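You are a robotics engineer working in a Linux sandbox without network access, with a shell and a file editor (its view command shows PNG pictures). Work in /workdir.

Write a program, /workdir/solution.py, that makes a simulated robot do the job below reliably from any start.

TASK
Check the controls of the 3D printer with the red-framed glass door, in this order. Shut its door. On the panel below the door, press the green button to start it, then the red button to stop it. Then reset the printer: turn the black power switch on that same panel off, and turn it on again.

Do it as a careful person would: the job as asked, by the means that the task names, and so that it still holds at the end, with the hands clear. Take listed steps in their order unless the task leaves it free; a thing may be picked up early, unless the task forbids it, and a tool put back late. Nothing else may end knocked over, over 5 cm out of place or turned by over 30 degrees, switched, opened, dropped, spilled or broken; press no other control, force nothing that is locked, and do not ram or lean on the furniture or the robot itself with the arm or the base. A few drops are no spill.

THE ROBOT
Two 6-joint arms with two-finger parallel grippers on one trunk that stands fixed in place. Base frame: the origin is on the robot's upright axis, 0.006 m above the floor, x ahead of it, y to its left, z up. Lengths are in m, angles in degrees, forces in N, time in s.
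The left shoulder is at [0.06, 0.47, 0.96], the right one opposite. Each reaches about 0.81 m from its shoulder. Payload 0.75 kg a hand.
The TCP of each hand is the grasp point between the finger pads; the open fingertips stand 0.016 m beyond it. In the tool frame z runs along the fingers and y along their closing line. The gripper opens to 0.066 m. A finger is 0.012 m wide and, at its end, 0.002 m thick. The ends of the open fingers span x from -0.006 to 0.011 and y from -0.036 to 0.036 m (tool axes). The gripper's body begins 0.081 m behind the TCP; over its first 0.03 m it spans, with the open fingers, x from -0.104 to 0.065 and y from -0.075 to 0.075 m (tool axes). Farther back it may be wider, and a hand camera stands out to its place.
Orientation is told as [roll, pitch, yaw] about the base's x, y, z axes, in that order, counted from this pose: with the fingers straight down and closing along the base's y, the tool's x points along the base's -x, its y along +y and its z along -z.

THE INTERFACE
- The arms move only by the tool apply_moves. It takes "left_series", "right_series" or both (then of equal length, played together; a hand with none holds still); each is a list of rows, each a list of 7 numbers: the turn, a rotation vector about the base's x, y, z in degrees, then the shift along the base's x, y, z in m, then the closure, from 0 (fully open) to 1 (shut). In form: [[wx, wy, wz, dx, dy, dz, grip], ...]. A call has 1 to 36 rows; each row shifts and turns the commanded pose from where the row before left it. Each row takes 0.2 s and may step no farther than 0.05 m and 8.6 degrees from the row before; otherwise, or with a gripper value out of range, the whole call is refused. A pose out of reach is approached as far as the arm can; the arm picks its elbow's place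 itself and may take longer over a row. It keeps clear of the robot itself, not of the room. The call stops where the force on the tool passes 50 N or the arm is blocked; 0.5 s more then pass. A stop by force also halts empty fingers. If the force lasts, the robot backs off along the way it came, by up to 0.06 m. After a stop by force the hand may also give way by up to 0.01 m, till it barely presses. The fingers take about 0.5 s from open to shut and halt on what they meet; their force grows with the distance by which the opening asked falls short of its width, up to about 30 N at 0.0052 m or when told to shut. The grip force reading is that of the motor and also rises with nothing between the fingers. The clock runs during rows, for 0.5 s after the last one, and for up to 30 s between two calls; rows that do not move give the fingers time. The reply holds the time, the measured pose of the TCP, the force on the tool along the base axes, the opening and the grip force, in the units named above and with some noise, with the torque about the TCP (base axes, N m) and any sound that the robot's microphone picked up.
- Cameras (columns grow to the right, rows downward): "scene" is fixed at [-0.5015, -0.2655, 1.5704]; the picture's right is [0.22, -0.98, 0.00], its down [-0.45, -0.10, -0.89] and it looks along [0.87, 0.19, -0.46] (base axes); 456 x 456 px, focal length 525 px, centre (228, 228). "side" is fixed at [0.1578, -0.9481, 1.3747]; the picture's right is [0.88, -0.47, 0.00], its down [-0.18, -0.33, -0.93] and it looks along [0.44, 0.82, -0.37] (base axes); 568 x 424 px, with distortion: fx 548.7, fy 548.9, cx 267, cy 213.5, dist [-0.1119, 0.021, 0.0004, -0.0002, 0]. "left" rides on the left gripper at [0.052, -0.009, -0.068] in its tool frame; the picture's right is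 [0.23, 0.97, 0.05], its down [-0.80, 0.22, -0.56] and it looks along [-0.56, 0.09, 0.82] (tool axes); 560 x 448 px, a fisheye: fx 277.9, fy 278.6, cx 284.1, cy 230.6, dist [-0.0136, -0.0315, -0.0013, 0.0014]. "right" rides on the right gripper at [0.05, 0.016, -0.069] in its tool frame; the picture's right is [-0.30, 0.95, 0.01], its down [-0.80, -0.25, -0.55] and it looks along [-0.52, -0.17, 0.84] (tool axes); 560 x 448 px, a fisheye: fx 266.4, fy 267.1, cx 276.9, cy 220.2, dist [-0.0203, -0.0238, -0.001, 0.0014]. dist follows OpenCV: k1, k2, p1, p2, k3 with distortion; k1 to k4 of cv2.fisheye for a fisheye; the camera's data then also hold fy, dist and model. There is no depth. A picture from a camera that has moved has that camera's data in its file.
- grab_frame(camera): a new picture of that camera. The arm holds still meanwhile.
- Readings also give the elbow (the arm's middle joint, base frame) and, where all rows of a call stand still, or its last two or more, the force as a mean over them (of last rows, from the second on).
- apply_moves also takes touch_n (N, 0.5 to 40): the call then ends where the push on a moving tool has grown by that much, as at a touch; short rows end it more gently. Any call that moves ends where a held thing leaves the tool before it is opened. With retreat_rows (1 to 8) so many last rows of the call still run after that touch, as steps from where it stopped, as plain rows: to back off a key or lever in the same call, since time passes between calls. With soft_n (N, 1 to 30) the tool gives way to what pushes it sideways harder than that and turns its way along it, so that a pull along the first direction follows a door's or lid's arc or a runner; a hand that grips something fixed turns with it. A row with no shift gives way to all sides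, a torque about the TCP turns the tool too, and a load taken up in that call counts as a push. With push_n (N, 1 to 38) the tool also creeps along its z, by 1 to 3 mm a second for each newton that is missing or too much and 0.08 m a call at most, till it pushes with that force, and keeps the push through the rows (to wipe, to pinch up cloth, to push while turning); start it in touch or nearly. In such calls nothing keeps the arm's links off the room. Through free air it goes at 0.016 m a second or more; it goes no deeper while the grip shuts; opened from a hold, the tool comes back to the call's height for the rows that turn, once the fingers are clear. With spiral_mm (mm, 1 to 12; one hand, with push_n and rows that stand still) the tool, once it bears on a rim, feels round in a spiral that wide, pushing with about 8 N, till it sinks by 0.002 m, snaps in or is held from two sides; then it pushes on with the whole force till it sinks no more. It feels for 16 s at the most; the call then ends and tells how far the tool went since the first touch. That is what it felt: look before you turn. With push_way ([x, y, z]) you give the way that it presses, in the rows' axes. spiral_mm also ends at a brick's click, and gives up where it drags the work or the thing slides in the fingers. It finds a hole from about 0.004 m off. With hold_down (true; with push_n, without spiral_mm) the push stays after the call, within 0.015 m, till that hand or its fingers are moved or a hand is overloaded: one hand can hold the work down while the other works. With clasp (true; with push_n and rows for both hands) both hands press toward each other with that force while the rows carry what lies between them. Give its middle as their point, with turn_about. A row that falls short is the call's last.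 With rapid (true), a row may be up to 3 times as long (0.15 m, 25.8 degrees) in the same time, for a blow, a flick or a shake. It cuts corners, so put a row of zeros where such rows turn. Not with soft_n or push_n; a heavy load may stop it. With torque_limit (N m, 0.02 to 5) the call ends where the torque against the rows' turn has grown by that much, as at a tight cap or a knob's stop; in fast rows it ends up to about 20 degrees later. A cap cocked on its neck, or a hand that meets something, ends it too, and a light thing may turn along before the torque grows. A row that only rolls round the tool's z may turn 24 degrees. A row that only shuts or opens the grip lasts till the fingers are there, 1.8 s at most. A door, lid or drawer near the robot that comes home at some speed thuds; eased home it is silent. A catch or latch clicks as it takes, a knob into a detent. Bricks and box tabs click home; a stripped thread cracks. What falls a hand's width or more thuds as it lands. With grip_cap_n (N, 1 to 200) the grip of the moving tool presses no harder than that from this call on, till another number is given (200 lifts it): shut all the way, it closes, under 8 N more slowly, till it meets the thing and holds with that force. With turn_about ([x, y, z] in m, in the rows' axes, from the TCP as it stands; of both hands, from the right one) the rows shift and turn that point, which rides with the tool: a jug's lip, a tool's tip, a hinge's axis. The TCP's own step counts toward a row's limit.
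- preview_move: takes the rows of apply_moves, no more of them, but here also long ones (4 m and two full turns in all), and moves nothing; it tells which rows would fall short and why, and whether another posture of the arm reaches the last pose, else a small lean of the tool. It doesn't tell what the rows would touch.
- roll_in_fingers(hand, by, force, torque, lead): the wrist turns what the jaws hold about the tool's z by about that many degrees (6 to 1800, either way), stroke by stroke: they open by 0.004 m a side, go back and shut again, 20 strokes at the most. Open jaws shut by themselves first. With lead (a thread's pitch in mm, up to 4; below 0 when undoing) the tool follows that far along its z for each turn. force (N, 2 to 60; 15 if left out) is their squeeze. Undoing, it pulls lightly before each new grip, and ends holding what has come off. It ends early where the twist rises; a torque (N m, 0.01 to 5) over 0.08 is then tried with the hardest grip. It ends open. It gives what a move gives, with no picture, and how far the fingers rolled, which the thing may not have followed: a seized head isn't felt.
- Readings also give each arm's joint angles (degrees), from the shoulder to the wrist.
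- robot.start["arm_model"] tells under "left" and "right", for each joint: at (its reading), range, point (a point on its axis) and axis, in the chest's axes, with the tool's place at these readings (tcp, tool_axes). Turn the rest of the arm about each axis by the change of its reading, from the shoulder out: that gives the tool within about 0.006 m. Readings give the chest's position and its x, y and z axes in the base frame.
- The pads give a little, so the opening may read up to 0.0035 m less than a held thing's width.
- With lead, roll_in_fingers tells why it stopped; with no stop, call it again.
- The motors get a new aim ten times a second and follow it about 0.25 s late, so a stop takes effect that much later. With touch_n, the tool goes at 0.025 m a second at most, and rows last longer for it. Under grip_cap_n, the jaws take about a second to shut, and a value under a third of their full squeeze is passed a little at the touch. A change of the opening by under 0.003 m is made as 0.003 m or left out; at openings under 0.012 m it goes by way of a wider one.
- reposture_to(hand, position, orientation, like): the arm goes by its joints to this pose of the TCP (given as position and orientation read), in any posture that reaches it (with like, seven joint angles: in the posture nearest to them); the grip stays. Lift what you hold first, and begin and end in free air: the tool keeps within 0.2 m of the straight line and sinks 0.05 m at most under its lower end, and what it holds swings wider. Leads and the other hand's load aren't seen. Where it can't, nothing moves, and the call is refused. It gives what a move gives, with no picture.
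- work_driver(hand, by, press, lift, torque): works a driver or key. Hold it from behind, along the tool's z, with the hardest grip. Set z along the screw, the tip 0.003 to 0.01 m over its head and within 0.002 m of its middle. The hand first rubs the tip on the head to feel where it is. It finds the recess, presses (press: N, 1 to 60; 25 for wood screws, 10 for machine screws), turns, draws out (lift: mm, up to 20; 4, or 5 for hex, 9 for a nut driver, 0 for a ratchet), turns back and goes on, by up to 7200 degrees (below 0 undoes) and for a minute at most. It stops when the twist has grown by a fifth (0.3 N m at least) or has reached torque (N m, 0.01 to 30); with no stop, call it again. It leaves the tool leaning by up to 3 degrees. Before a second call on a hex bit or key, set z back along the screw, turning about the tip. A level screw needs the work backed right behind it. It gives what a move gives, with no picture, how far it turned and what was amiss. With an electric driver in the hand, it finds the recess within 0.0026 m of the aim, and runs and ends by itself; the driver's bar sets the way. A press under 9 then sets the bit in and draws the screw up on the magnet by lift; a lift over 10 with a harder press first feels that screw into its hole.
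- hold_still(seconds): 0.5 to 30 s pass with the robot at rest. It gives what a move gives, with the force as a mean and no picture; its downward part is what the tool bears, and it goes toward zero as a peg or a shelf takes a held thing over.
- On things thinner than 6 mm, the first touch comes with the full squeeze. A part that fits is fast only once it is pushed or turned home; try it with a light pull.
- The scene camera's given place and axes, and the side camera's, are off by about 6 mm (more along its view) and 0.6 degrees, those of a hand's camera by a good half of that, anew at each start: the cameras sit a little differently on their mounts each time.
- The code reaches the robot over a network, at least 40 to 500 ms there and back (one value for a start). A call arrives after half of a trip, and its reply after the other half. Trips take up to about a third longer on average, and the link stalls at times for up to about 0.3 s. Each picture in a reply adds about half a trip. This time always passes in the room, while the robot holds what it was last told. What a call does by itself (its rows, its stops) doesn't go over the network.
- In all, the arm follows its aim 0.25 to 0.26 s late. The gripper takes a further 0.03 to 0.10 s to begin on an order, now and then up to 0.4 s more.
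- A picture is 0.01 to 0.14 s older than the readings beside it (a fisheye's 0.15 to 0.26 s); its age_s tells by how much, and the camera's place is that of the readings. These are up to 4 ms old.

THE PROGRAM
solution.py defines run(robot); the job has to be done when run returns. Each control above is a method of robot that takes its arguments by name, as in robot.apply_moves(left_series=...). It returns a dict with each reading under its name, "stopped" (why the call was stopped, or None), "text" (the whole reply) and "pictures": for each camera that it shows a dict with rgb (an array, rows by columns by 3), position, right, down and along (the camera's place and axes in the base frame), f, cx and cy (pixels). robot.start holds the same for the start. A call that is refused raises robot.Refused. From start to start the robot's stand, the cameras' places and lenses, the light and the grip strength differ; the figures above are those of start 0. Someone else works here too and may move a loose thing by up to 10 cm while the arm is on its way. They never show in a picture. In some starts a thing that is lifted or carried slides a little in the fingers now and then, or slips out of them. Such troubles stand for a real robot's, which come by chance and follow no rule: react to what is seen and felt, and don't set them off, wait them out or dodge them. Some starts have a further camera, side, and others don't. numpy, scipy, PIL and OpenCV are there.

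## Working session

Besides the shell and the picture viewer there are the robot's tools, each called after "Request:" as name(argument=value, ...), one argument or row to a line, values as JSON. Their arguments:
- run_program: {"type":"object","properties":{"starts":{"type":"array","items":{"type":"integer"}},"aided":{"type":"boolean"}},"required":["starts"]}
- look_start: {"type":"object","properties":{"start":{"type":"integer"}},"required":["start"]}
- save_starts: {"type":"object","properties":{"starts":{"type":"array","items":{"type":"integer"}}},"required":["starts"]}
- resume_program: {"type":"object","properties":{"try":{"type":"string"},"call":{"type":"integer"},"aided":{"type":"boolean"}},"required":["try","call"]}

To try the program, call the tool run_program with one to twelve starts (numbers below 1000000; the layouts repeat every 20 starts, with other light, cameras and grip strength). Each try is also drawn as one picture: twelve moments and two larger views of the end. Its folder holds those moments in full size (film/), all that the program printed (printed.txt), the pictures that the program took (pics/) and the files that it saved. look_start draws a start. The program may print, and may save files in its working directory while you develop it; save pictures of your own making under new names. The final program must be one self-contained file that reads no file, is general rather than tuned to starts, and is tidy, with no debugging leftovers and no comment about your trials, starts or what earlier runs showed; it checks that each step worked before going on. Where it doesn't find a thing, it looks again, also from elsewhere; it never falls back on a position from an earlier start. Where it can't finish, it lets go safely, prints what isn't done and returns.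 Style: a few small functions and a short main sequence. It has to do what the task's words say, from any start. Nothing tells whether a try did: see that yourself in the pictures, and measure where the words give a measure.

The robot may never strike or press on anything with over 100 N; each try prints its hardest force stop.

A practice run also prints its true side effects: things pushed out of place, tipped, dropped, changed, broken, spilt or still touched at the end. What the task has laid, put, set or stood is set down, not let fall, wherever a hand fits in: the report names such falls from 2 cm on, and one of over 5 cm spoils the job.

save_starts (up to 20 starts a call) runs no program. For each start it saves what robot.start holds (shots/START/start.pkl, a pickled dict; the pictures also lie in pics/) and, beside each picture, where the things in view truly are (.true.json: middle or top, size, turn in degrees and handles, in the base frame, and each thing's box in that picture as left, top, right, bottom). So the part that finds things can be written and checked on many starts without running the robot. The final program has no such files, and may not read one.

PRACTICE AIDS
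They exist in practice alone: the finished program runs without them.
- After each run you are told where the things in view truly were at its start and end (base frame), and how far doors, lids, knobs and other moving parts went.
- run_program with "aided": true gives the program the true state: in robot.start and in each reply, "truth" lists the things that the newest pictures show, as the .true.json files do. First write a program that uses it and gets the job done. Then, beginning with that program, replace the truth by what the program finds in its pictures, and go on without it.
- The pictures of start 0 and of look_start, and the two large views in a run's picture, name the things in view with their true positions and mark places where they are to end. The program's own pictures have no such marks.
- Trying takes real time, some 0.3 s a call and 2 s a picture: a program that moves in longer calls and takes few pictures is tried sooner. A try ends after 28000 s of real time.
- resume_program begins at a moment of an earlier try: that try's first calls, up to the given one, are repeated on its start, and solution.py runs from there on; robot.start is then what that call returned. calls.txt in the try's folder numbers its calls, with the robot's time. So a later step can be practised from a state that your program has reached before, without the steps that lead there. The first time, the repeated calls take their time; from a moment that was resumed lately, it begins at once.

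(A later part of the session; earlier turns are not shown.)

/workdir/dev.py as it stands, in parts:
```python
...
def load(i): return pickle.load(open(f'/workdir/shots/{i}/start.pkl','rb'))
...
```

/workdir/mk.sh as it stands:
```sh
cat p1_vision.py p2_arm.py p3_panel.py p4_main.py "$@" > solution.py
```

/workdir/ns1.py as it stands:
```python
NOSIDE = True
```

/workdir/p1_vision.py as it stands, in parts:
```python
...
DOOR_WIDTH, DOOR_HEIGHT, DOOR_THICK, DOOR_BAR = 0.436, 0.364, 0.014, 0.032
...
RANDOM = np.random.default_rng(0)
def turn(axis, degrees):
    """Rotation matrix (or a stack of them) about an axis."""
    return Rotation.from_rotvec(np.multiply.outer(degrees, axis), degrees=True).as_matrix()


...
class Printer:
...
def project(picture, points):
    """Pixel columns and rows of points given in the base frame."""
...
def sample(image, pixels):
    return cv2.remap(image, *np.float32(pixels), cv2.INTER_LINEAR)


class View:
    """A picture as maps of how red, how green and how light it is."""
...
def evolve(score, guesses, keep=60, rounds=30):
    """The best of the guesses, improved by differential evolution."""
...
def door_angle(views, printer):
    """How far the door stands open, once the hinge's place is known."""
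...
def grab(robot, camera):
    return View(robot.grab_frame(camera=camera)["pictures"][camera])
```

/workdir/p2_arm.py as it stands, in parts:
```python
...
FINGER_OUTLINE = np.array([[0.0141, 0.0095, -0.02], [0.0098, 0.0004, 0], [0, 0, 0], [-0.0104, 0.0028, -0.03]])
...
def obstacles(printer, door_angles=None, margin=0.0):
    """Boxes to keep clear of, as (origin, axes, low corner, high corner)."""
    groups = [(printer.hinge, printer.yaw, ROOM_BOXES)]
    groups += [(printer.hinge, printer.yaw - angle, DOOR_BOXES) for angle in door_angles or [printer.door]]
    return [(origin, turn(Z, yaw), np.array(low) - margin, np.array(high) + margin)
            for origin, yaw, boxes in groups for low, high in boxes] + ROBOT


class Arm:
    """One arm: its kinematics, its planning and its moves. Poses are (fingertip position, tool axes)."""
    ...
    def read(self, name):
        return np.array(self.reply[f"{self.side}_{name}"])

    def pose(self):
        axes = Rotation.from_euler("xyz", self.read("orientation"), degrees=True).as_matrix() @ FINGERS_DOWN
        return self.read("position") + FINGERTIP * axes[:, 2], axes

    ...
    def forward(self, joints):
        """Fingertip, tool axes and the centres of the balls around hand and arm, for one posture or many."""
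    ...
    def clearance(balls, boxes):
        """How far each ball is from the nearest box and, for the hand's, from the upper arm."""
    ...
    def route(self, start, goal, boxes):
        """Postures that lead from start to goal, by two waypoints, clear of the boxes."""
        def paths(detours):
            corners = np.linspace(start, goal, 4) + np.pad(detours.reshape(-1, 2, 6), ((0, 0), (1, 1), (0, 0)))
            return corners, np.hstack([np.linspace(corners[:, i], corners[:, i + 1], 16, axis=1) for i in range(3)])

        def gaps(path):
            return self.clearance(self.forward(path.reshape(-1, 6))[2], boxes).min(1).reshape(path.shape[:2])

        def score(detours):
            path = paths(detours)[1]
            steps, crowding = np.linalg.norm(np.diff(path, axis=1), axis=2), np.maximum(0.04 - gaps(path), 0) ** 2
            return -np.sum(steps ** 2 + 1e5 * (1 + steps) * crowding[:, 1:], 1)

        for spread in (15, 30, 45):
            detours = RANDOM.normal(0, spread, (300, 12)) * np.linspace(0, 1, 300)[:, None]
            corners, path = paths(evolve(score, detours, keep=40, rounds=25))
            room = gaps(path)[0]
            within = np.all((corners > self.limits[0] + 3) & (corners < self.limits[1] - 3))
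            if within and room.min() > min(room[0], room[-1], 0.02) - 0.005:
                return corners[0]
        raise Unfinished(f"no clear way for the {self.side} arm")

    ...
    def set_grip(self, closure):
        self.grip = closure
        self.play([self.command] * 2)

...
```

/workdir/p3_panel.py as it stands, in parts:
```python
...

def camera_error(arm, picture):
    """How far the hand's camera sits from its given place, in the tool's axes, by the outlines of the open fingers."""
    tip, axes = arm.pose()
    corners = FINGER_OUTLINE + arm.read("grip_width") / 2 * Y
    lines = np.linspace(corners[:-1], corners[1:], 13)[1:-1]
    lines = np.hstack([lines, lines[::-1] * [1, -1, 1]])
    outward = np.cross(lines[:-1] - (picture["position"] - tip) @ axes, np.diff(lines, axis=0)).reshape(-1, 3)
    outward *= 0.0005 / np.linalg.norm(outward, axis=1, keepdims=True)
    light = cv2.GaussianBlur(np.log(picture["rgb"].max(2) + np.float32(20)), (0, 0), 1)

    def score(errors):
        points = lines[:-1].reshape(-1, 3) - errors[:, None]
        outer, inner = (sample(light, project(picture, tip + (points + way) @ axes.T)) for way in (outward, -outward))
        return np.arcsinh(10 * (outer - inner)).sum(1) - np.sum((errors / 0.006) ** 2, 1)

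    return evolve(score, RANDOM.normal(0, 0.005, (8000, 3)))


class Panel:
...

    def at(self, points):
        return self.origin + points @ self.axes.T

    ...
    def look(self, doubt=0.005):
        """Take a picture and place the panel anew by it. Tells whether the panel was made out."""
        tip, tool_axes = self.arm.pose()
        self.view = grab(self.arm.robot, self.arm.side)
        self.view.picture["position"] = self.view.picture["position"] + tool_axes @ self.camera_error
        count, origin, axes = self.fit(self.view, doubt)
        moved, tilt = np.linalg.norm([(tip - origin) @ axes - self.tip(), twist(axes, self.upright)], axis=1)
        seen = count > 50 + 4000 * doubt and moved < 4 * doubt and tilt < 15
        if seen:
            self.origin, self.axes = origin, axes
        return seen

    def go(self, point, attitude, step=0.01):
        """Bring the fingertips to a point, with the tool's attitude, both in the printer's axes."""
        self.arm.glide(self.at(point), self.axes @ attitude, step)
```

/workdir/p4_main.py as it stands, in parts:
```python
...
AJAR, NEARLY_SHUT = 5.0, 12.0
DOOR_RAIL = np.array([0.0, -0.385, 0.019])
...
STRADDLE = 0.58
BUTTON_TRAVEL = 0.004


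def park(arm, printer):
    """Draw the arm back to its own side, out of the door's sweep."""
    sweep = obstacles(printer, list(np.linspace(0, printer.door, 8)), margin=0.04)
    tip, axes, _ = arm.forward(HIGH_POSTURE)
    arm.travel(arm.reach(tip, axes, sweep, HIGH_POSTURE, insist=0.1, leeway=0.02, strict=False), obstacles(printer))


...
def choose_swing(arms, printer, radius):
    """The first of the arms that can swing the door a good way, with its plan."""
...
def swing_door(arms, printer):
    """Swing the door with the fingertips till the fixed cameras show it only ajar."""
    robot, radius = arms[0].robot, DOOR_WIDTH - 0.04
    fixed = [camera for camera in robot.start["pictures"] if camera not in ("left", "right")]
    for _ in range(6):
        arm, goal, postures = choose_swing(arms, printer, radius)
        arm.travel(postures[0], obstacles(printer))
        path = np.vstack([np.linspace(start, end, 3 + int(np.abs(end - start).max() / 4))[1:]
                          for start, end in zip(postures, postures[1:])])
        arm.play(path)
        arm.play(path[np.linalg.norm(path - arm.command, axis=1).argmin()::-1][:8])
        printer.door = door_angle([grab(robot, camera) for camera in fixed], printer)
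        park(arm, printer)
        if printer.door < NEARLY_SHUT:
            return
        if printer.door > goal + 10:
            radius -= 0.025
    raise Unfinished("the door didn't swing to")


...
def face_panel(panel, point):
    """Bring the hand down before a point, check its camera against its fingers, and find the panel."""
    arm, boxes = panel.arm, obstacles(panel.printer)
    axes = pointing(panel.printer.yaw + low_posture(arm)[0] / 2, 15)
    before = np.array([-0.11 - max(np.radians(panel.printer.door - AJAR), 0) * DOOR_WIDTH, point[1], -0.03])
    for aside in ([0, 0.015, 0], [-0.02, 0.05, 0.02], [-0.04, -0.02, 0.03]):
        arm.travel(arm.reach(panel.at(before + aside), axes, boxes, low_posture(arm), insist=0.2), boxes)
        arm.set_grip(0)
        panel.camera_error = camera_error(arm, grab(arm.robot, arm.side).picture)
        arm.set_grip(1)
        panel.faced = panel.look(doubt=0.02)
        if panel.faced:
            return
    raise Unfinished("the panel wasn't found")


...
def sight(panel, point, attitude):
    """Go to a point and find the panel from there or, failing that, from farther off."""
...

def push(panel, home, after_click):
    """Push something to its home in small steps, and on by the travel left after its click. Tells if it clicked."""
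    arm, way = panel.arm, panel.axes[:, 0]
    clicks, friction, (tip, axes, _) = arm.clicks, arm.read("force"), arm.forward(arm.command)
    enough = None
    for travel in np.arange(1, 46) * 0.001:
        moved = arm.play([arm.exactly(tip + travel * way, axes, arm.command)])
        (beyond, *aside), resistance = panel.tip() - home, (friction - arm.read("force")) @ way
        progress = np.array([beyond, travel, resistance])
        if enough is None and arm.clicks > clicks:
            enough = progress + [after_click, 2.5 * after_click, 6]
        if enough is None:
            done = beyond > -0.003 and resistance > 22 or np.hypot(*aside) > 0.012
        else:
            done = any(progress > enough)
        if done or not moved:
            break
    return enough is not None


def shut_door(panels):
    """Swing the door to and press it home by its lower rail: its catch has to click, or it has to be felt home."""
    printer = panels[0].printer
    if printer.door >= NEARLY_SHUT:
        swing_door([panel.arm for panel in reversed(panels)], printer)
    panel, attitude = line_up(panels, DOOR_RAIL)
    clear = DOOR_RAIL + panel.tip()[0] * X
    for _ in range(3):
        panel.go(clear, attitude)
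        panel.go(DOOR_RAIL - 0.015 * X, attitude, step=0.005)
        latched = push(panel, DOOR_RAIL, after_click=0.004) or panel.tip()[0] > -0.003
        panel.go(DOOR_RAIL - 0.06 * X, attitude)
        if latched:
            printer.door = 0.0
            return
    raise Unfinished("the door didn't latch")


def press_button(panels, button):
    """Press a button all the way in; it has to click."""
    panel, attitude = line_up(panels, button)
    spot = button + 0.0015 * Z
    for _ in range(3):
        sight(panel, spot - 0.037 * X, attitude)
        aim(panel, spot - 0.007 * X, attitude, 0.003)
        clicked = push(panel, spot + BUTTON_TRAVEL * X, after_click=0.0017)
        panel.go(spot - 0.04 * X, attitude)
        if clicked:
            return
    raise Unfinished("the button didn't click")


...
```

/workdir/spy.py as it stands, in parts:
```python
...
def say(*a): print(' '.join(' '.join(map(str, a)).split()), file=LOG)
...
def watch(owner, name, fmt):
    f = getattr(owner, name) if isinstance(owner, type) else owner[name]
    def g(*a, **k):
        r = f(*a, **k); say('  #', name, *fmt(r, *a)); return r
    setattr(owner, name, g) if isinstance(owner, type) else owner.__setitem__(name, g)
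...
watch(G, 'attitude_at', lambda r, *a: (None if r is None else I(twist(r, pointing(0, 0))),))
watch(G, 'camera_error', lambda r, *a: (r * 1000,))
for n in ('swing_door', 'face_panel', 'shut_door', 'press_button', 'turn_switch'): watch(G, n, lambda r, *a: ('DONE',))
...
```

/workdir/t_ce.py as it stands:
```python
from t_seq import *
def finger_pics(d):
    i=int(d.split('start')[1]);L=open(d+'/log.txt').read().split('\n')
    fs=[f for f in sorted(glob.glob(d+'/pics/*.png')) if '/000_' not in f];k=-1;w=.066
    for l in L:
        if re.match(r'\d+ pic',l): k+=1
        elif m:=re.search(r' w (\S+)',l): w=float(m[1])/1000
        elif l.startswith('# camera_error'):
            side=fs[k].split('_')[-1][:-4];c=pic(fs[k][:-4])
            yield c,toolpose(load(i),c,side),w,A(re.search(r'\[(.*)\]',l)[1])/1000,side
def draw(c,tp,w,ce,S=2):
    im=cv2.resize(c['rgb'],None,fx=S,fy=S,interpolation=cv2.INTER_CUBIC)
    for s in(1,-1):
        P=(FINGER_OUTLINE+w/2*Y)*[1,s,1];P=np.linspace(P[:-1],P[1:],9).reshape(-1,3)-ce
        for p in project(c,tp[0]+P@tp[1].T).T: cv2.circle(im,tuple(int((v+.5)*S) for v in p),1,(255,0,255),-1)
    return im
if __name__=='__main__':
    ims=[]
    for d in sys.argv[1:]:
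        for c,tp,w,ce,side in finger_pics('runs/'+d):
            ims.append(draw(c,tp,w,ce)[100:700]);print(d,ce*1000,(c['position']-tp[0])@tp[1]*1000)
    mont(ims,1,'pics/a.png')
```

View /workdir/pics/a.png

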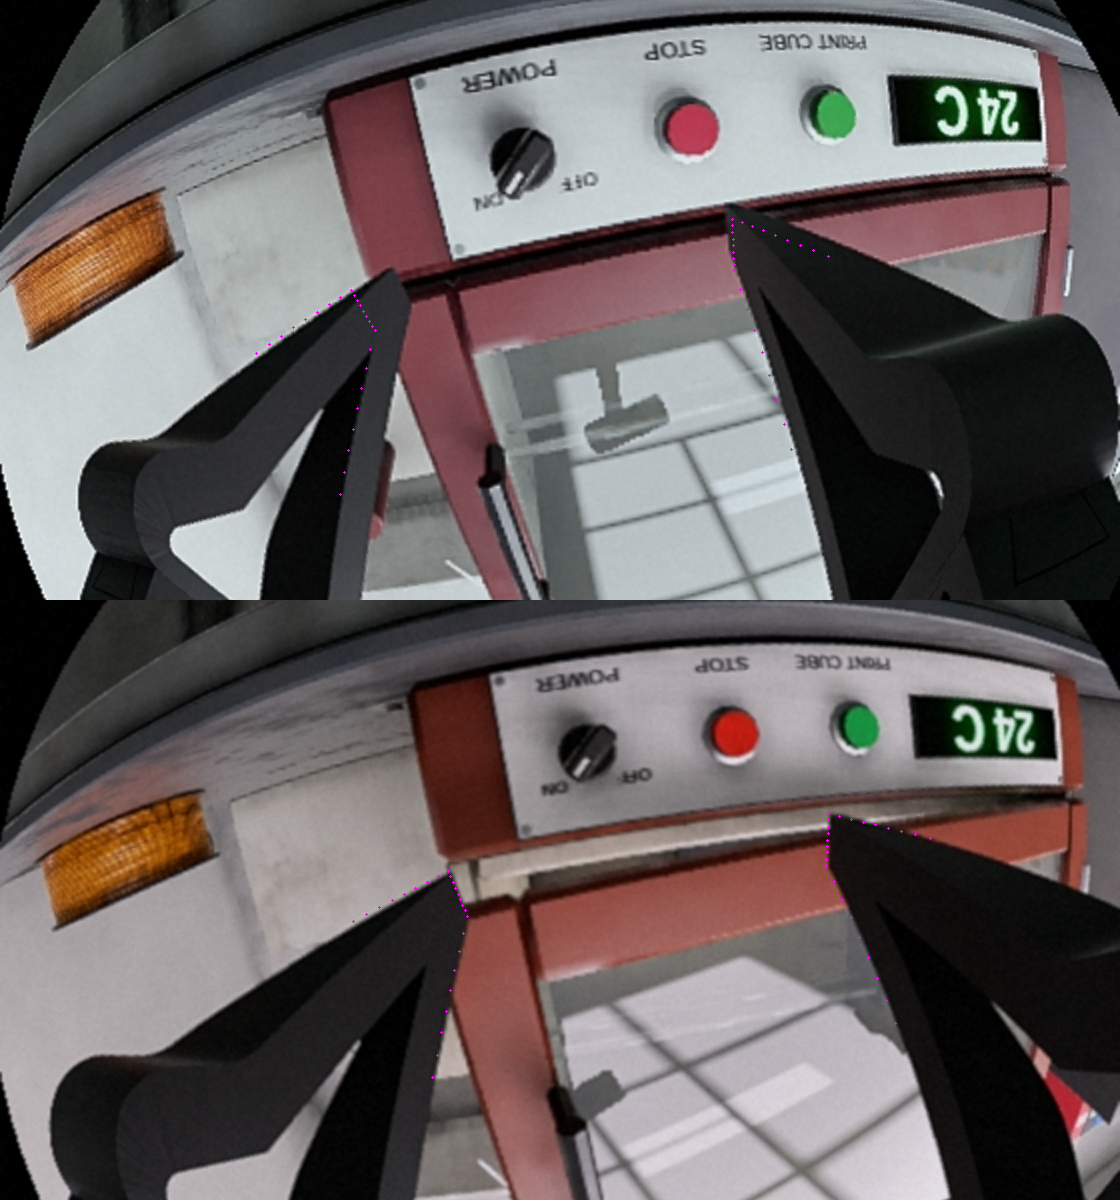

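```bash
cd /workdir && cat > t_ce2.py <<'E'
from t_ce import *
import pickle
def scorer(picture,tp,w,blur=1):
    tip,axes=tp
    corners = FINGER_OUTLINE + w / 2 * Y
    lines = np.linspace(corners[:-1], corners[1:], 13)[1:-1]
    lines = np.hstack([lines, lines[::-1] * [1, -1, 1]])
    outward = np.cross(lines[:-1] - (picture["position"] - tip) @ axes, np.diff(lines, axis=0)).reshape(-1, 3)
    outward *= 0.0005*blur / np.linalg.norm(outward, axis=1, keepdims=True)
    light = cv2.GaussianBlur(np.log(picture["rgb"].max(2) + np.float32(20)), (0, 0), blur)
    def score(errors):
        points = lines[:-1].reshape(-1, 3) - errors[:, None]
        outer, inner = (sample(light, project(picture, tip + (points + way) @ axes.T)) for way in (outward, -outward))
        return np.arcsinh(10 * (outer - inner)).sum(1) - np.sum((errors / 0.006) ** 2, 1)
    return score
def startpic(i,side):
    st=load(i);arm=Arm(types.SimpleNamespace(start=st),side);return st['pictures'][side],arm.pose(),float(arm.read('grip_width'))
if __name__=='__main__':
  for d in sorted(glob.glob('runs/01[12]*')):
    for c,tp,w,ce,side in finger_pics(d):
        a=scorer(c,tp,w);b=scorer(*startpic(int(d.split('start')[1]),side));o=[]
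        for s in(a,b,lambda e:a(e)+b(e)):
            R=np.array([evolve(s,RANDOM.normal(0,.005,(8000,3))) for k in range(3)]);v=s(R);o+=[R[v.argmax()]*1000,np.round(v).astype(int)]
        print(d[5:],side[0],ce*1000,int(a(ce[None])[0]),'|',*o)
E
time python3 t_ce2.py
```

```text
011_start10 r [ 3.8 -5.7  5.5] 146 | [ 3.7 -5.7  5.8] [148 148 148] [ 4.2 -5.5  5.9] [111 111 111] [ 4.  -5.6  5.9] [253 253 253]
011_start11 r [-2.2 -1.3 -2.5] 135 | [-2.2 -1.3 -2. ] [136 136 136] [-2.3 -1.2 -1.9] [145 145 145] [-2.3 -1.2 -2. ] [281 281 281]
011_start15 r [-2.1 -0.8  9. ] 142 | [-2.1 -0.6  8.9] [143 143 143] [-2.1 -0.7  8.9] [154 154 154] [-2.1 -0.7  8.9] [297 297 297]
011_start2 r [-0.2  1.   4.7] 137 | [-0.4  1.   4.4] [142 142 142] [-0.4  1.   4.1] [120 120 120] [-0.4  1.   4.2] [262 262 261]
011_start3 r [ 2.1 -2.1 -0.3] 138 | [ 2.4 -1.4 -0. ] [167 167 167] [ 2.4 -1.4 -0.1] [122 122 122] [ 2.4 -1.4 -0.1] [289 289 289]
011_start6 r [-0.6 -2.4  0.5] 144 | [-0.4 -2.9  0.5] [160 160 160] [-1.4 -3.  -3.3] [98 98 98] [-0.3 -2.8  0.5] [247 247 247]
011_start7 r [-2.3  0.4  5.4] 170 | [-1.9  0.3  5. ] [175 175 175] [-1.9  0.4  4.7] [146 146 146] [-1.9  0.3  4.9] [321 321 321]
011_start8 r [-3.5  2.7  4. ] 160 | [-3.4  2.9  4. ] [162 162 162] [-3.3  3.   3.6] [144 144 144] [-3.4  3.   3.8] [306 306 306]
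011_start8 l [ 4.2  3.3 -4.9] 145 | [ 4.6  3.3 -5.6] [150 150 150] [ 4.6  3.4 -5.7] [130 130 130] [ 4.6  3.3 -5.7] [279 279 279]
011_start8 r [-3.5  2.9  3.8] 135 | [-3.4  2.9  4. ] [136 136 136] [-3.3  3.   3.6] [144 144 144] [-3.4  3.   3.8] [280 280 280]
012_start12 r [-0.8 -0.9  2.2] 165 | [-0.8 -1.1  2. ] [167 167 167] [-0.1 -0.9  2. ] [102 102 102] [-0.7 -1.   2. ] [266 266 266]
012_start13 r [-3.9 -5.1 -0.1] 154 | [-3.8 -5.5  0.1] [163 163 163] [-4.1 -5.8  0.9] [102 102 102] [-3.9 -5.6  0.3] [262 262 262]
012_start14 r [ 1.2 -2.   4.6] 167 | [ 1.  -2.   4.6] [168 168 168] [ 1.1 -1.8  4.2] [159 159 159] [ 1.1 -1.9  4.4] [326 326 326]
012_start15 r [-1.8 -0.8  8.5] 150 | [-1.9 -0.6  8.3] [152 152 152] [-2.1 -0.7  8.9] [154 154 154] [-2.  -0.7  8.5] [305 305 305]
012_start16 r [ 3.   0.  -2.6] 149 | [ 2.9  0.1 -2.5] [150 150 150] [ 3.1  0.  -2.7] [103 103 103] [ 3.   0.  -2.6] [252 252 252]
012_start17 r [ 3.7  4.5 10. ] 86 | [ 1.7  1.8 13.4] [94 96 97] [ 8.6  2.9 -4.9] [130 130 130] [ 8.6  2.8 -4.5] [219 219 219]
012_start18 r [-4.9 -0.3 -1.9] 168 | [-5.  -0.1 -2. ] [171 171 171] [-4.9 -0.  -2.3] [135 135 135] [-5.  -0.1 -2.1] [306 306 306]
012_start19 r [-3.3  0.3  0.4] 149 | [-3.  -0.2  0.4] [166 166 166] [-2.7 -0.1 -0.2] [131 131 131] [-2.9 -0.1  0.2] [296 296 296]
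real	0m15.847s
user	0m14.261s
sys	0m1.152s
```

```bash
cd /workdir && cat t_plan.py; sed -n 1,12p runs/012_start17/calls.txt | cut -c1-250; cat runs/012_start17/pics/046_right.json | head -c 700; sed -n '/shut_door DONE/,/press_button DONE/p' runs/012_start18/log.txt | grep -v glide | cut -c1-118
```

```text
import os;os.environ['OMP_NUM_THREADS']='1';os.environ['OPENBLAS_NUM_THREADS']='1'
from dev import load,pose
import time,types
exec(''.join(open(f).read() for f in['p1_vision.py','p2_arm.py','p3_panel.py','p4_main.py']))
np.set_printoptions(precision=0)
import sys
for i in eval(sys.argv[1]):
    rb=types.SimpleNamespace(start=load(i));P,y,a=pose(i);pr=Printer(P,np.degrees(y),np.degrees(a))
    arms=[Arm(rb,s) for s in('right','left')];out=f'{i} {pr.door:.0f}';t0=time.time()
    while pr.door>AJAR+1:
        pl=[(arm,*plan_swing(arm,pr,.396)) for arm in arms]
        arm,an,po=min(pl,key=lambda p:min(p[1],default=999))
        if not an or an[-1]>pr.door-5: out+=' STUCK';break
        po=np.array(po)
        out+=f' | {arm.side[0]} to {an[-1]:.0f} {po[0]} {po[-1]} jump {abs(np.diff(po,axis=0)).max():.0f}'.replace('.','')
        pr.door=an[-1]
    print(' '.join(out.split()),'%.0fs'%(time.time()-t0))
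1 1.4 s apply_moves
2 3.0 s apply_moves
3 14.6 s reposture_to
4 15.8 s reposture_to
5 16.9 s reposture_to
6 17.0 s grab_frame
7 34.9 s reposture_to
8 35.9 s reposture_to
9 37.0 s reposture_to
10 44.8 s apply_moves
11 52.6 s apply_moves
12 54.3 s apply_moves
{"position": [0.3892, -0.1225, 0.853], "right": [-0.0582, 0.9775, 0.2029], "down": [-0.4053, -0.2089, 0.89], "along": [0.9124, -0.0304, 0.4083], "f": 284.7, "cx": 288.2, "cy": 222.9, "fy": 285.5, "dist": [-0.0214, -0.0339, -0.001, 0.0018], "model": "fisheye", "age_s": 0.213}# shut_door DONE
# attitude_at [ 1 16 4]
63 apply r 19 t 130 p [521.9 22.4 878.1] q [ 61 58 60 90 -54 -65] F [-10 -20 6] M [ -5 -17 -8] w 0.0
# go [ -48 -223 -44] err [ 0.8 -1.4 -1. ]
64 pic right
# fit 246 tip [ -53.2 -222.5 -45.6] moved [-6. 1.7 -0.6] rot [ 1.2 -1.3 1.5]
65 apply r 2 t 131 p [527.5 22.2 879.2] q [ 60 58 58 90 -54 -65] F [-12 -18 5] M [ -4 0 -40] w 0.0
# go [ -48 -223 -44] err [ 0.4 0.2 -0.7]
66 apply r 4 t 133 p [556.7 20.8 878.6] q [ 58 62 51 92 -52 -70] F [-13 -21 6] M [-12 -19 -33] w 0.0
# go [ -18 -223 -44] err [-0.4 -0.7 -1.8]
67 pic right
# fit 228 tip [ -19.1 -222.2 -45.1] moved [-0.7 1.3 0.7] rot [ 1.1 -1.5 1.4]
68 apply r 1 t 135 p [557.7 21.2 878.3] q [ 58 62 51 92 -52 -70] F [-14 -21 5] M [-14 -21 -33] w 0.0
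69 apply r 1 t 136 p [559.3 20.6 878.7] q [ 58 62 50 92 -52 -70] F [-14 -21 5] M [-12 -18 -30] w 0.0
70 apply r 1 t 137 p [560.1 21. 878.1] q [ 57 63 50 92 -52 -70] F [-15 -21 5] M [-13 -22 -29] w 0.0
71 apply r 1 t 138 p [560.9 21.4 878.3] q [ 57 63 50 92 -52 -71] F [-14 -20 6] M [-10 -21 -31] w 0.0
72 apply r 1 t 138 p [562.1 20.3 878.2] q [ 57 63 50 92 -52 -71] F [-14 -22 6] M [ -5 -19 -33] w 0.0
73 apply r 1 t 139 p [563.2 21. 878.5] q [ 57 63 49 92 -52 -71] F [-15 -21 7] M [-13 -20 -32] w 0.0
74 apply r 1 t 140 p [563.8 21.1 878.1] q [ 57 63 49 92 -52 -71] F [-16 -24 7] M [ -4 -16 -12] w 0.0
75 apply r 1 t 141 p [563.8 21.1 878.1] q [ 57 63 49 92 -52 -71] F [-16 -19 6] M [-12 -15 -38] w 0.0
76 apply r 1 t 142 p [564.3 21.2 878.1] q [ 57 63 48 93 -52 -72] F [-19 -24 7] M [-10 -19 -22] w 0.0
77 apply r 1 t 143 p [565.6 21.3 878.2] q [ 57 64 48 93 -52 -72] F [-21 -27 8] M [ -5 -11 -7] w 0.0
78 apply r 1 t 144 p [566.5 21.4 878.3] q [ 57 64 47 93 -52 -72] F [-24 -29 8] M [ -4 -13 -6] w 0.0
79 apply r 1 t 145 p [567.1 21.4 878.1] q [ 57 64 47 94 -52 -72] F [-25 -30 8] M [-3 -6 -5] w 0.0 ['heard: click']
80 apply r 1 t 146 p [567.5 21.4 878.1] q [ 57 64 47 94 -52 -73] F [-25 -29 8] M [ 1 -9 -6] w 0.0
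81 apply r 1 t 147 p [567.9 21.3 878.3] q [ 57 64 47 94 -52 -73] F [-26 -31 8] M [-4 -7 -4] w 0.0
82 apply r 1 t 148 p [568.5 21.4 878.3] q [ 57 64 46 94 -52 -73] F [-31 -35 10] M [ 4 -8 16] w 0.0
83 apply r 1 t 149 p [568.5 21.4 878.3] q [ 57 64 46 94 -52 -73] F [-29 -31 9] M [ 1 -6 -7] w 0.0
84 apply r 1 t 150 p [566.1 23.3 877.6] q [ 57 64 46 94 -52 -73] F [-4 0 1] M [11 5 18] w 1.1 ['stopped in row 1 (righ
85 repos r 0 t 151 p [565. 23.3 877.7] q [ 57 64 46 94 -52 -73] F [-1 -1 0] M [ 1 -2 29] w 0.8
# push True [-4 3 -2]
86 apply r 6 t 153 p [522.9 20.6 871. ] q [ 61 58 60 89 -54 -64] F [ 13 22 -10] M [11 28 28] w 0.0
# go [ -51 -223 -44] err [-2.1 -0.4 -8. ]
# press_button DONE
```

```bash
cd /workdir && cat > clk.py <<'E'
import sys,glob,re,numpy as np
for d in sorted(glob.glob('runs/*')):
    if int(d[5:8])<int(sys.argv[1]): continue
    o=[];n=0;c=None
    for l in open(d+'/log.txt'):
        m=re.search(r'apply . 1 .* F \[(.*?)\]',l)
        if m:
            f=np.linalg.norm(np.array(m[1].split(),float));n+=1
            if n==2:f0=f
            if 'click' in l:c=(n,f)
        if l.startswith('# push'):
            o.append(f'{f0:.0f}>{c[1]:.0f}>{f:.0f}({c[0]}+{n-c[0]})' if c else f'none {n}');n=0;c=None
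    print(d[5:],*o)
E
python3 clk.py 11
```

```text
011_start10 20>23>30(11+6) 21>26>36(11+1) 18>24>33(12+3)
011_start11 18>26>39(21+6) 25>33>41(13+9) 23>32>33(13+11)
011_start15 12>12>24(12+5) 13>24>34(9+5) 13>21>30(7+5)
011_start2 18>17>17(10+4) 24>31>37(15+5) 21>24>33(12+5)
011_start3 20>20>20(11+4) 28>29>35(9+3) 25>28>38(10+3)
011_start6 16>25>32(16+5) 19>22>33(9+4) 16>19>29(10+4)
011_start7 16>27>33(16+5) 24>38>5(11+4) 21>33>6(12+4)
011_start8 22>31>45(15+6) 29>31>38(8+2) 28>30>44(7+3)
012_start12 16>15>18(16+4) 20>26>36(9+4) 17>22>31(11+5)
012_start13 19>24>33(14+6) 22>25>35(10+3) 17>21>29(10+3)
012_start14 14>25>32(16+6) 14>17>24(9+3) 13>16>24(9+3)
012_start15 13>12>15(12+4) 13>25>37(11+4) 13>19>28(10+3)
012_start16 12>13>13(12+6) 16>19>22(11+5) 13>16>19(13+3)
012_start17 none 10 none 9 none 9
012_start18 16>28>35(16+5) 26>40>4(12+5) 20>29>41(13+4)
012_start19 16>22>31(16+6) 25>29>40(13+5) 19>23>31(10+5)
```

```bash
cd /workdir && python3 - <<'E'
s=open('p3_panel.py').read()
a=s.index('def camera_error'); b=s.index('    def at(self')
s=s[:a]+'''def finger_matcher(arm, picture):
    """A function that tells how well shifts of the hand's camera, in the tool's axes, fit the open fingers' outlines."""
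    tip, axes = arm.pose()
    corners = FINGER_OUTLINE + arm.read("grip_width") / 2 * Y
    lines = np.linspace(corners[:-1], corners[1:], 13)[1:-1]
    lines = np.hstack([lines, lines[::-1] * [1, -1, 1]])
    outward = np.cross(lines[:-1] - (picture["position"] - tip) @ axes, np.diff(lines, axis=0)).reshape(-1, 3)
    outward *= 0.0005 / np.linalg.norm(outward, axis=1, keepdims=True)
    light = cv2.GaussianBlur(np.log(picture["rgb"].max(2) + np.float32(20)), (0, 0), 1)

    def match(shifts):
        points = lines[:-1].reshape(-1, 3) - shifts[:, None]
        outer, inner = (sample(light, project(picture, tip + (points + way) @ axes.T)) for way in (outward, -outward))
        return np.arcsinh(10 * (outer - inner)).sum(1) - np.sum((shifts / 0.008) ** 2, 1)
    return match


class Panel:
    """The printer's front as a hand's camera sees it, so that the errors of that hand's readings cancel."""

    def __init__(self, arm, printer):
        self.arm, self.printer, self.upright = arm, printer, turn(Z, printer.yaw)
        self.origin, self.axes = printer.hinge, self.upright
        self.finger_matchers = [finger_matcher(Arm(arm.robot, arm.side), arm.robot.start["pictures"][arm.side])]
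        self.camera_shift, self.view, self.faced = np.zeros(3), None, False

    def calibrate(self):
        """Find the camera's true place by the open fingers, here and in earlier pictures. Tells if they were clear."""
        def score(shifts):
            return sum(match(shifts) for match in self.finger_matchers)

        self.arm.set_grip(0)
        self.finger_matchers.append(finger_matcher(self.arm, self.arm.snapshot()))
        self.arm.set_grip(1)
        self.camera_shift = evolve(score, RANDOM.normal(0, 0.006, (20000, 3)))
        return score(self.camera_shift[None])[0] > 200

'''+s[b:]
s=s.replace('''        tip, tool_axes = self.arm.pose()
        self.view = grab(self.arm.robot, self.arm.side)
        self.view.picture["position"] = self.view.picture["position"] + tool_axes @ self.camera_error
''','''        picture, (tip, tool_axes) = self.arm.snapshot(), self.arm.pose()
        self.view = View({**picture, "position": picture["position"] + tool_axes @ self.camera_shift})
''')
open('p3_panel.py','w').write(s)

s=open('p2_arm.py').read()
s=s.replace('''    def pose(self):''','''    def snapshot(self):
        self.reply = self.robot.grab_frame(camera=self.side)
        return self.reply["pictures"][self.side]

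    def pose(self):''')
s=s.replace('''            return self.clearance(self.forward(path.reshape(-1, 6))[2], boxes).min(1).reshape(path.shape[:2])
''','''            return self.clearance(self.forward(path.reshape(-1, 6))[2], boxes).reshape(*path.shape[:2], -1)
''')
s=s.replace('''            steps, crowding = np.linalg.norm(np.diff(path, axis=1), axis=2), np.maximum(0.04 - gaps(path), 0) ** 2
            return -np.sum(steps ** 2 + 1e5 * (1 + steps) * crowding[:, 1:], 1)
''','''            steps = np.linalg.norm(np.diff(path, axis=1), axis=2)
            crowding = np.sum(np.maximum(1 - gaps(path[:, 1:]) / 0.08, 0) ** 3, 2)
            return -np.sum(steps ** 2 + 200 * (1 + steps) * crowding, 1)
''')
s=s.replace("room = gaps(path)[0]\n","room = gaps(path)[0].min(1)\n")
open('p2_arm.py','w').write(s)

s=open('p4_main.py').read()
s=s.replace('''        arm.set_grip(0)
        panel.camera_error = camera_error(arm, grab(arm.robot, arm.side).picture)
        arm.set_grip(1)
        panel.faced = panel.look(doubt=0.02)
''','''        panel.faced = panel.calibrate() and panel.look(doubt=0.02)
''')
s=s.replace('''np.array([-0.11 - max(np.radians(panel.printer.door - AJAR), 0) * DOOR_WIDTH, point[1], -0.03])''','''np.array([-max(0.06 + np.radians(panel.printer.door) * DOOR_WIDTH, 0.11), point[1], -0.03])''')
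s=s.replace('''        printer.door = door_angle([grab(robot, camera) for camera in fixed], printer)
''','''        printer.door = max(door_angle([grab(robot, camera) for camera in fixed], printer), goal + 2)
''')
s=s.replace("def push(panel, home, after_click):","def push(panel, home, after_click, step):")
s=s.replace("for travel in np.arange(1, 46) * 0.001:","for travel in np.arange(step, 0.045, step):")
s=s.replace('''        (beyond, *aside), resistance = panel.tip() - home, (friction - arm.read("force")) @ way
        progress = np.array([beyond, travel, resistance])
''','''        (beyond, *aside), force = panel.tip() - home, arm.read("force")
        progress = np.array([beyond, travel, np.linalg.norm(force)])
''')
s=s.replace("done = beyond > -0.003 and resistance > 22 or","done = beyond > -0.003 and (friction - force) @ way > 24 or")
s=s.replace("2.5 * after_click, 6]","2.5 * after_click, 5]")
s=s.replace('''    for _ in range(3):
        panel.go(clear''','''    for step in PUSH_STEPS:
        panel.go(clear''').replace("after_click=0.004)","after_click=0.004, step=step)")
s=s.replace('''    for _ in range(3):
        sight(panel, spot''','''    for step in PUSH_STEPS:
        sight(panel, spot''').replace("after_click=0.0017)","after_click=0.0017, step=step)")
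s=s.replace("BUTTON_TRAVEL = 0.004\n","BUTTON_TRAVEL = 0.004\nPUSH_STEPS = 0.001, 0.002, 0.003\n")
open('p4_main.py','w').write(s)
s=open('spy.py').read()
s=s.replace("watch(G, 'camera_error', lambda r, *a: (r * 1000,))","""_cal = Panel.calibrate
def cal(p):
    r = _cal(p); say('# camera_error', p.camera_shift * 1000, [round(m(p.camera_shift[None])[0]) for m in p.finger_matchers].__repr__().strip('[]')); return r
Panel.calibrate = cal""")
open('spy.py','w').write(s)
E
cat > t_route.py <<'E'
import os;os.environ['OMP_NUM_THREADS']='1';os.environ['OPENBLAS_NUM_THREADS']='1'
from dev import load,pose
import time,types,sys
exec(''.join(open(f).read() for f in['p1_vision.py','p2_arm.py','p3_panel.py','p4_main.py']))
np.set_printoptions(precision=0)
for i in eval(sys.argv[1]):
    rb=types.SimpleNamespace(start=load(i));P,y,a=pose(i);pr=Printer(P,np.degrees(y),np.degrees(a));out=[];t0=time.time()
    arms=[Arm(rb,s) for s in('right','left')]
    def travel(arm,goal,boxes):
        c=arm.route(arm.command,goal,boxes);path=np.vstack([np.linspace(a,b,16) for a,b in zip(c,c[1:])]);B=arm.forward(path)[2]
        g=arm.clearance(B,boxes[:-5]).min(1);r=arm.clearance(B,boxes[-5:]).min(1);arm.command=goal
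        out.append('%s %d/%d/%d r%d L%.1f'%(arm.side[0],*(1000*np.array([g[0],g.min(),g[-1],r.min()])),np.linalg.norm(np.diff(c,axis=0),axis=1).sum()/max(10,np.linalg.norm(c[-1]-c[0]))))
    Arm.travel=travel
    park(arms[0],pr)
    while pr.door>=NEARLY_SHUT:
        arm,goal,po=choose_swing(arms[::-1],pr,.396);arm.travel(po[0],obstacles(pr));arm.command=po[-4];pr.door=goal+2;park(arm,pr)
    pn=Panel(arms[0],pr);pn.calibrate=lambda:True;pn.look=lambda doubt:True;face_panel(pn,DOOR_RAIL);pr.door=0;park(arms[0],pr)
    print(i,' | '.join(out),'%.0fs'%(time.time()-t0))
E
python3 t_route.py "range(0,20,2)" > a.txt & python3 t_route.py "range(1,20,2)"; wait; cat a.txt
```

```text
1 r 99/76/125 r64 L1.0 | l 93/61/61 r39 L1.1 | l 53/53/133 r34 L1.1 | r 125/45/45 r64 L1.4 | r 51/51/125 r64 L1.1 | r 125/67/67 r46 L1.1 | r 79/76/125 r46 L1.0 9s
3 r 163/151/151 r64 L1.0 | l 148/61/61 r65 L1.0 | l 53/53/181 r30 L1.1 | r 151/52/52 r64 L1.1 | r 51/51/151 r62 L1.1 | r 151/67/67 r32 L1.1 | r 79/74/151 r32 L1.1 8s
5 r 180/180/181 r64 L1.0 | l 148/61/61 r50 L1.1 | l 54/54/181 r33 L1.1 | r 181/45/45 r64 L1.2 | r 52/52/181 r64 L1.0 | r 181/67/67 r39 L1.1 | r 79/72/181 r39 L1.0 8s
7 r 155/155/163 r64 L1.0 | l 148/61/61 r66 L1.0 | l 53/53/182 r29 L1.1 | r 163/53/53 r64 L1.1 | r 51/51/163 r63 L1.1 | r 163/64/67 r31 L1.1 | r 79/77/163 r31 L1.1 8s
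9 r -14/-14/151 r42 L1.8 | r 151/16/16 r42 L1.4 | r 52/40/40 r44 L1.4 | r 40/40/67 r0 L1.1 | r 76/76/77 r0 L1.2 7s
11 r 133/83/91 r50 L1.0 | l 148/61/61 r48 L1.0 | l 53/53/181 r28 L1.2 | r 91/63/67 r33 L1.1 | r 79/74/91 r33 L1.1 6s
13 r 178/114/169 r63 L1.0 | l 130/61/61 r45 L1.1 | l 53/53/170 r30 L1.2 | r 169/56/56 r64 L1.1 | r 50/50/169 r64 L1.1 | r 169/67/67 r40 L1.1 | r 79/77/169 r40 L1.0 9s
15 r -17/-17/120 r55 L1.7 | r 120/46/46 r57 L1.3 | r 54/54/152 r64 L1.1 | r 152/67/67 r58 L1.0 | r 79/79/182 r58 L1.0 7s
17 r 188/138/145 r57 L1.0 | l 121/59/59 r33 L1.2 | l 54/54/182 r29 L1.1 | r 145/56/56 r64 L1.1 | r 51/51/145 r64 L1.1 | r 145/66/67 r35 L1.1 | r 79/75/145 r35 L1.1 9s
19 r 131/97/144 r64 L1.0 | l 148/61/61 r40 L1.1 | l 54/54/182 r31 L1.1 | r 144/54/54 r64 L1.1 | r 51/51/144 r64 L1.1 | r 144/67/67 r38 L1.1 | r 79/75/144 r38 L1.1 9s
0 r 152/152/181 r64 L1.0 | l 148/61/61 r71 L1.0 | l 53/53/181 r35 L1.1 | r 106/48/48 r64 L1.3 | r 55/55/181 r64 L1.0 | r 181/68/68 r48 L1.1 | r 79/73/181 r48 L1.0 9s
2 r 181/129/133 r64 L1.0 | l 148/61/61 r50 L1.1 | l 53/53/181 r31 L1.1 | r 133/50/50 r64 L1.1 | r 51/51/133 r64 L1.1 | r 133/67/67 r35 L1.1 | r 79/74/133 r35 L1.1 9s
4 r 38/38/150 r57 L1.4 | r 150/31/31 r54 L1.4 | r 52/52/129 r62 L1.2 | r 129/64/67 r45 L1.0 | r 79/79/173 r45 L1.0 6s
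6 r 108/76/117 r64 L1.0 | l 88/61/61 r40 L1.1 | l 54/54/128 r33 L1.2 | r 117/50/50 r63 L1.2 | r 51/51/117 r64 L1.1 | r 117/67/67 r39 L1.1 | r 79/73/117 r39 L1.0 9s
8 r 191/158/158 r50 L1.0 | l 103/44/44 r50 L1.2 | l 53/53/181 r28 L1.2 | r 158/57/57 r63 L1.1 | r 51/51/158 r49 L1.1 | r 158/63/67 r25 L1.1 | r 79/72/158 r25 L1.1 9s
10 r 160/160/181 r64 L1.0 | l 148/61/61 r71 L1.0 | l 54/54/181 r31 L1.1 | r 181/46/46 r64 L1.2 | r 52/52/181 r64 L1.0 | r 181/67/67 r39 L1.1 | r 79/73/181 r39 L1.1 8s
12 r 77/76/113 r64 L1.0 | l 148/61/61 r48 L1.1 | l 53/53/182 r33 L1.1 | r 113/46/46 r64 L1.3 | r 51/51/113 r64 L1.1 | r 113/67/67 r45 L1.1 | r 79/79/113 r45 L1.0 9s
14 r 124/124/173 r55 L1.1 | r 173/26/26 r52 L1.3 | r 54/54/148 r64 L1.1 | r 148/64/67 r46 L1.0 | r 79/75/181 r46 L1.0 8s
16 r 32/32/63 r61 L1.5 | r 63/34/34 r48 L1.2 | r 51/51/60 r59 L1.3 | r 60/60/67 r50 L1.0 | r 79/49/49 r50 L1.0 7s
18 r 140/109/147 r64 L1.0 | l 148/61/61 r35 L1.2 | l 52/52/181 r31 L1.1 | r 147/55/55 r64 L1.1 | r 50/50/147 r64 L1.1 | r 147/67/67 r38 L1.1 | r 79/75/147 r38 L1.1 8s
```

```bash
cd /workdir && sh mk.sh spy.py ns1.py; python3 -c "import solution"
```

```text
(no output)
```

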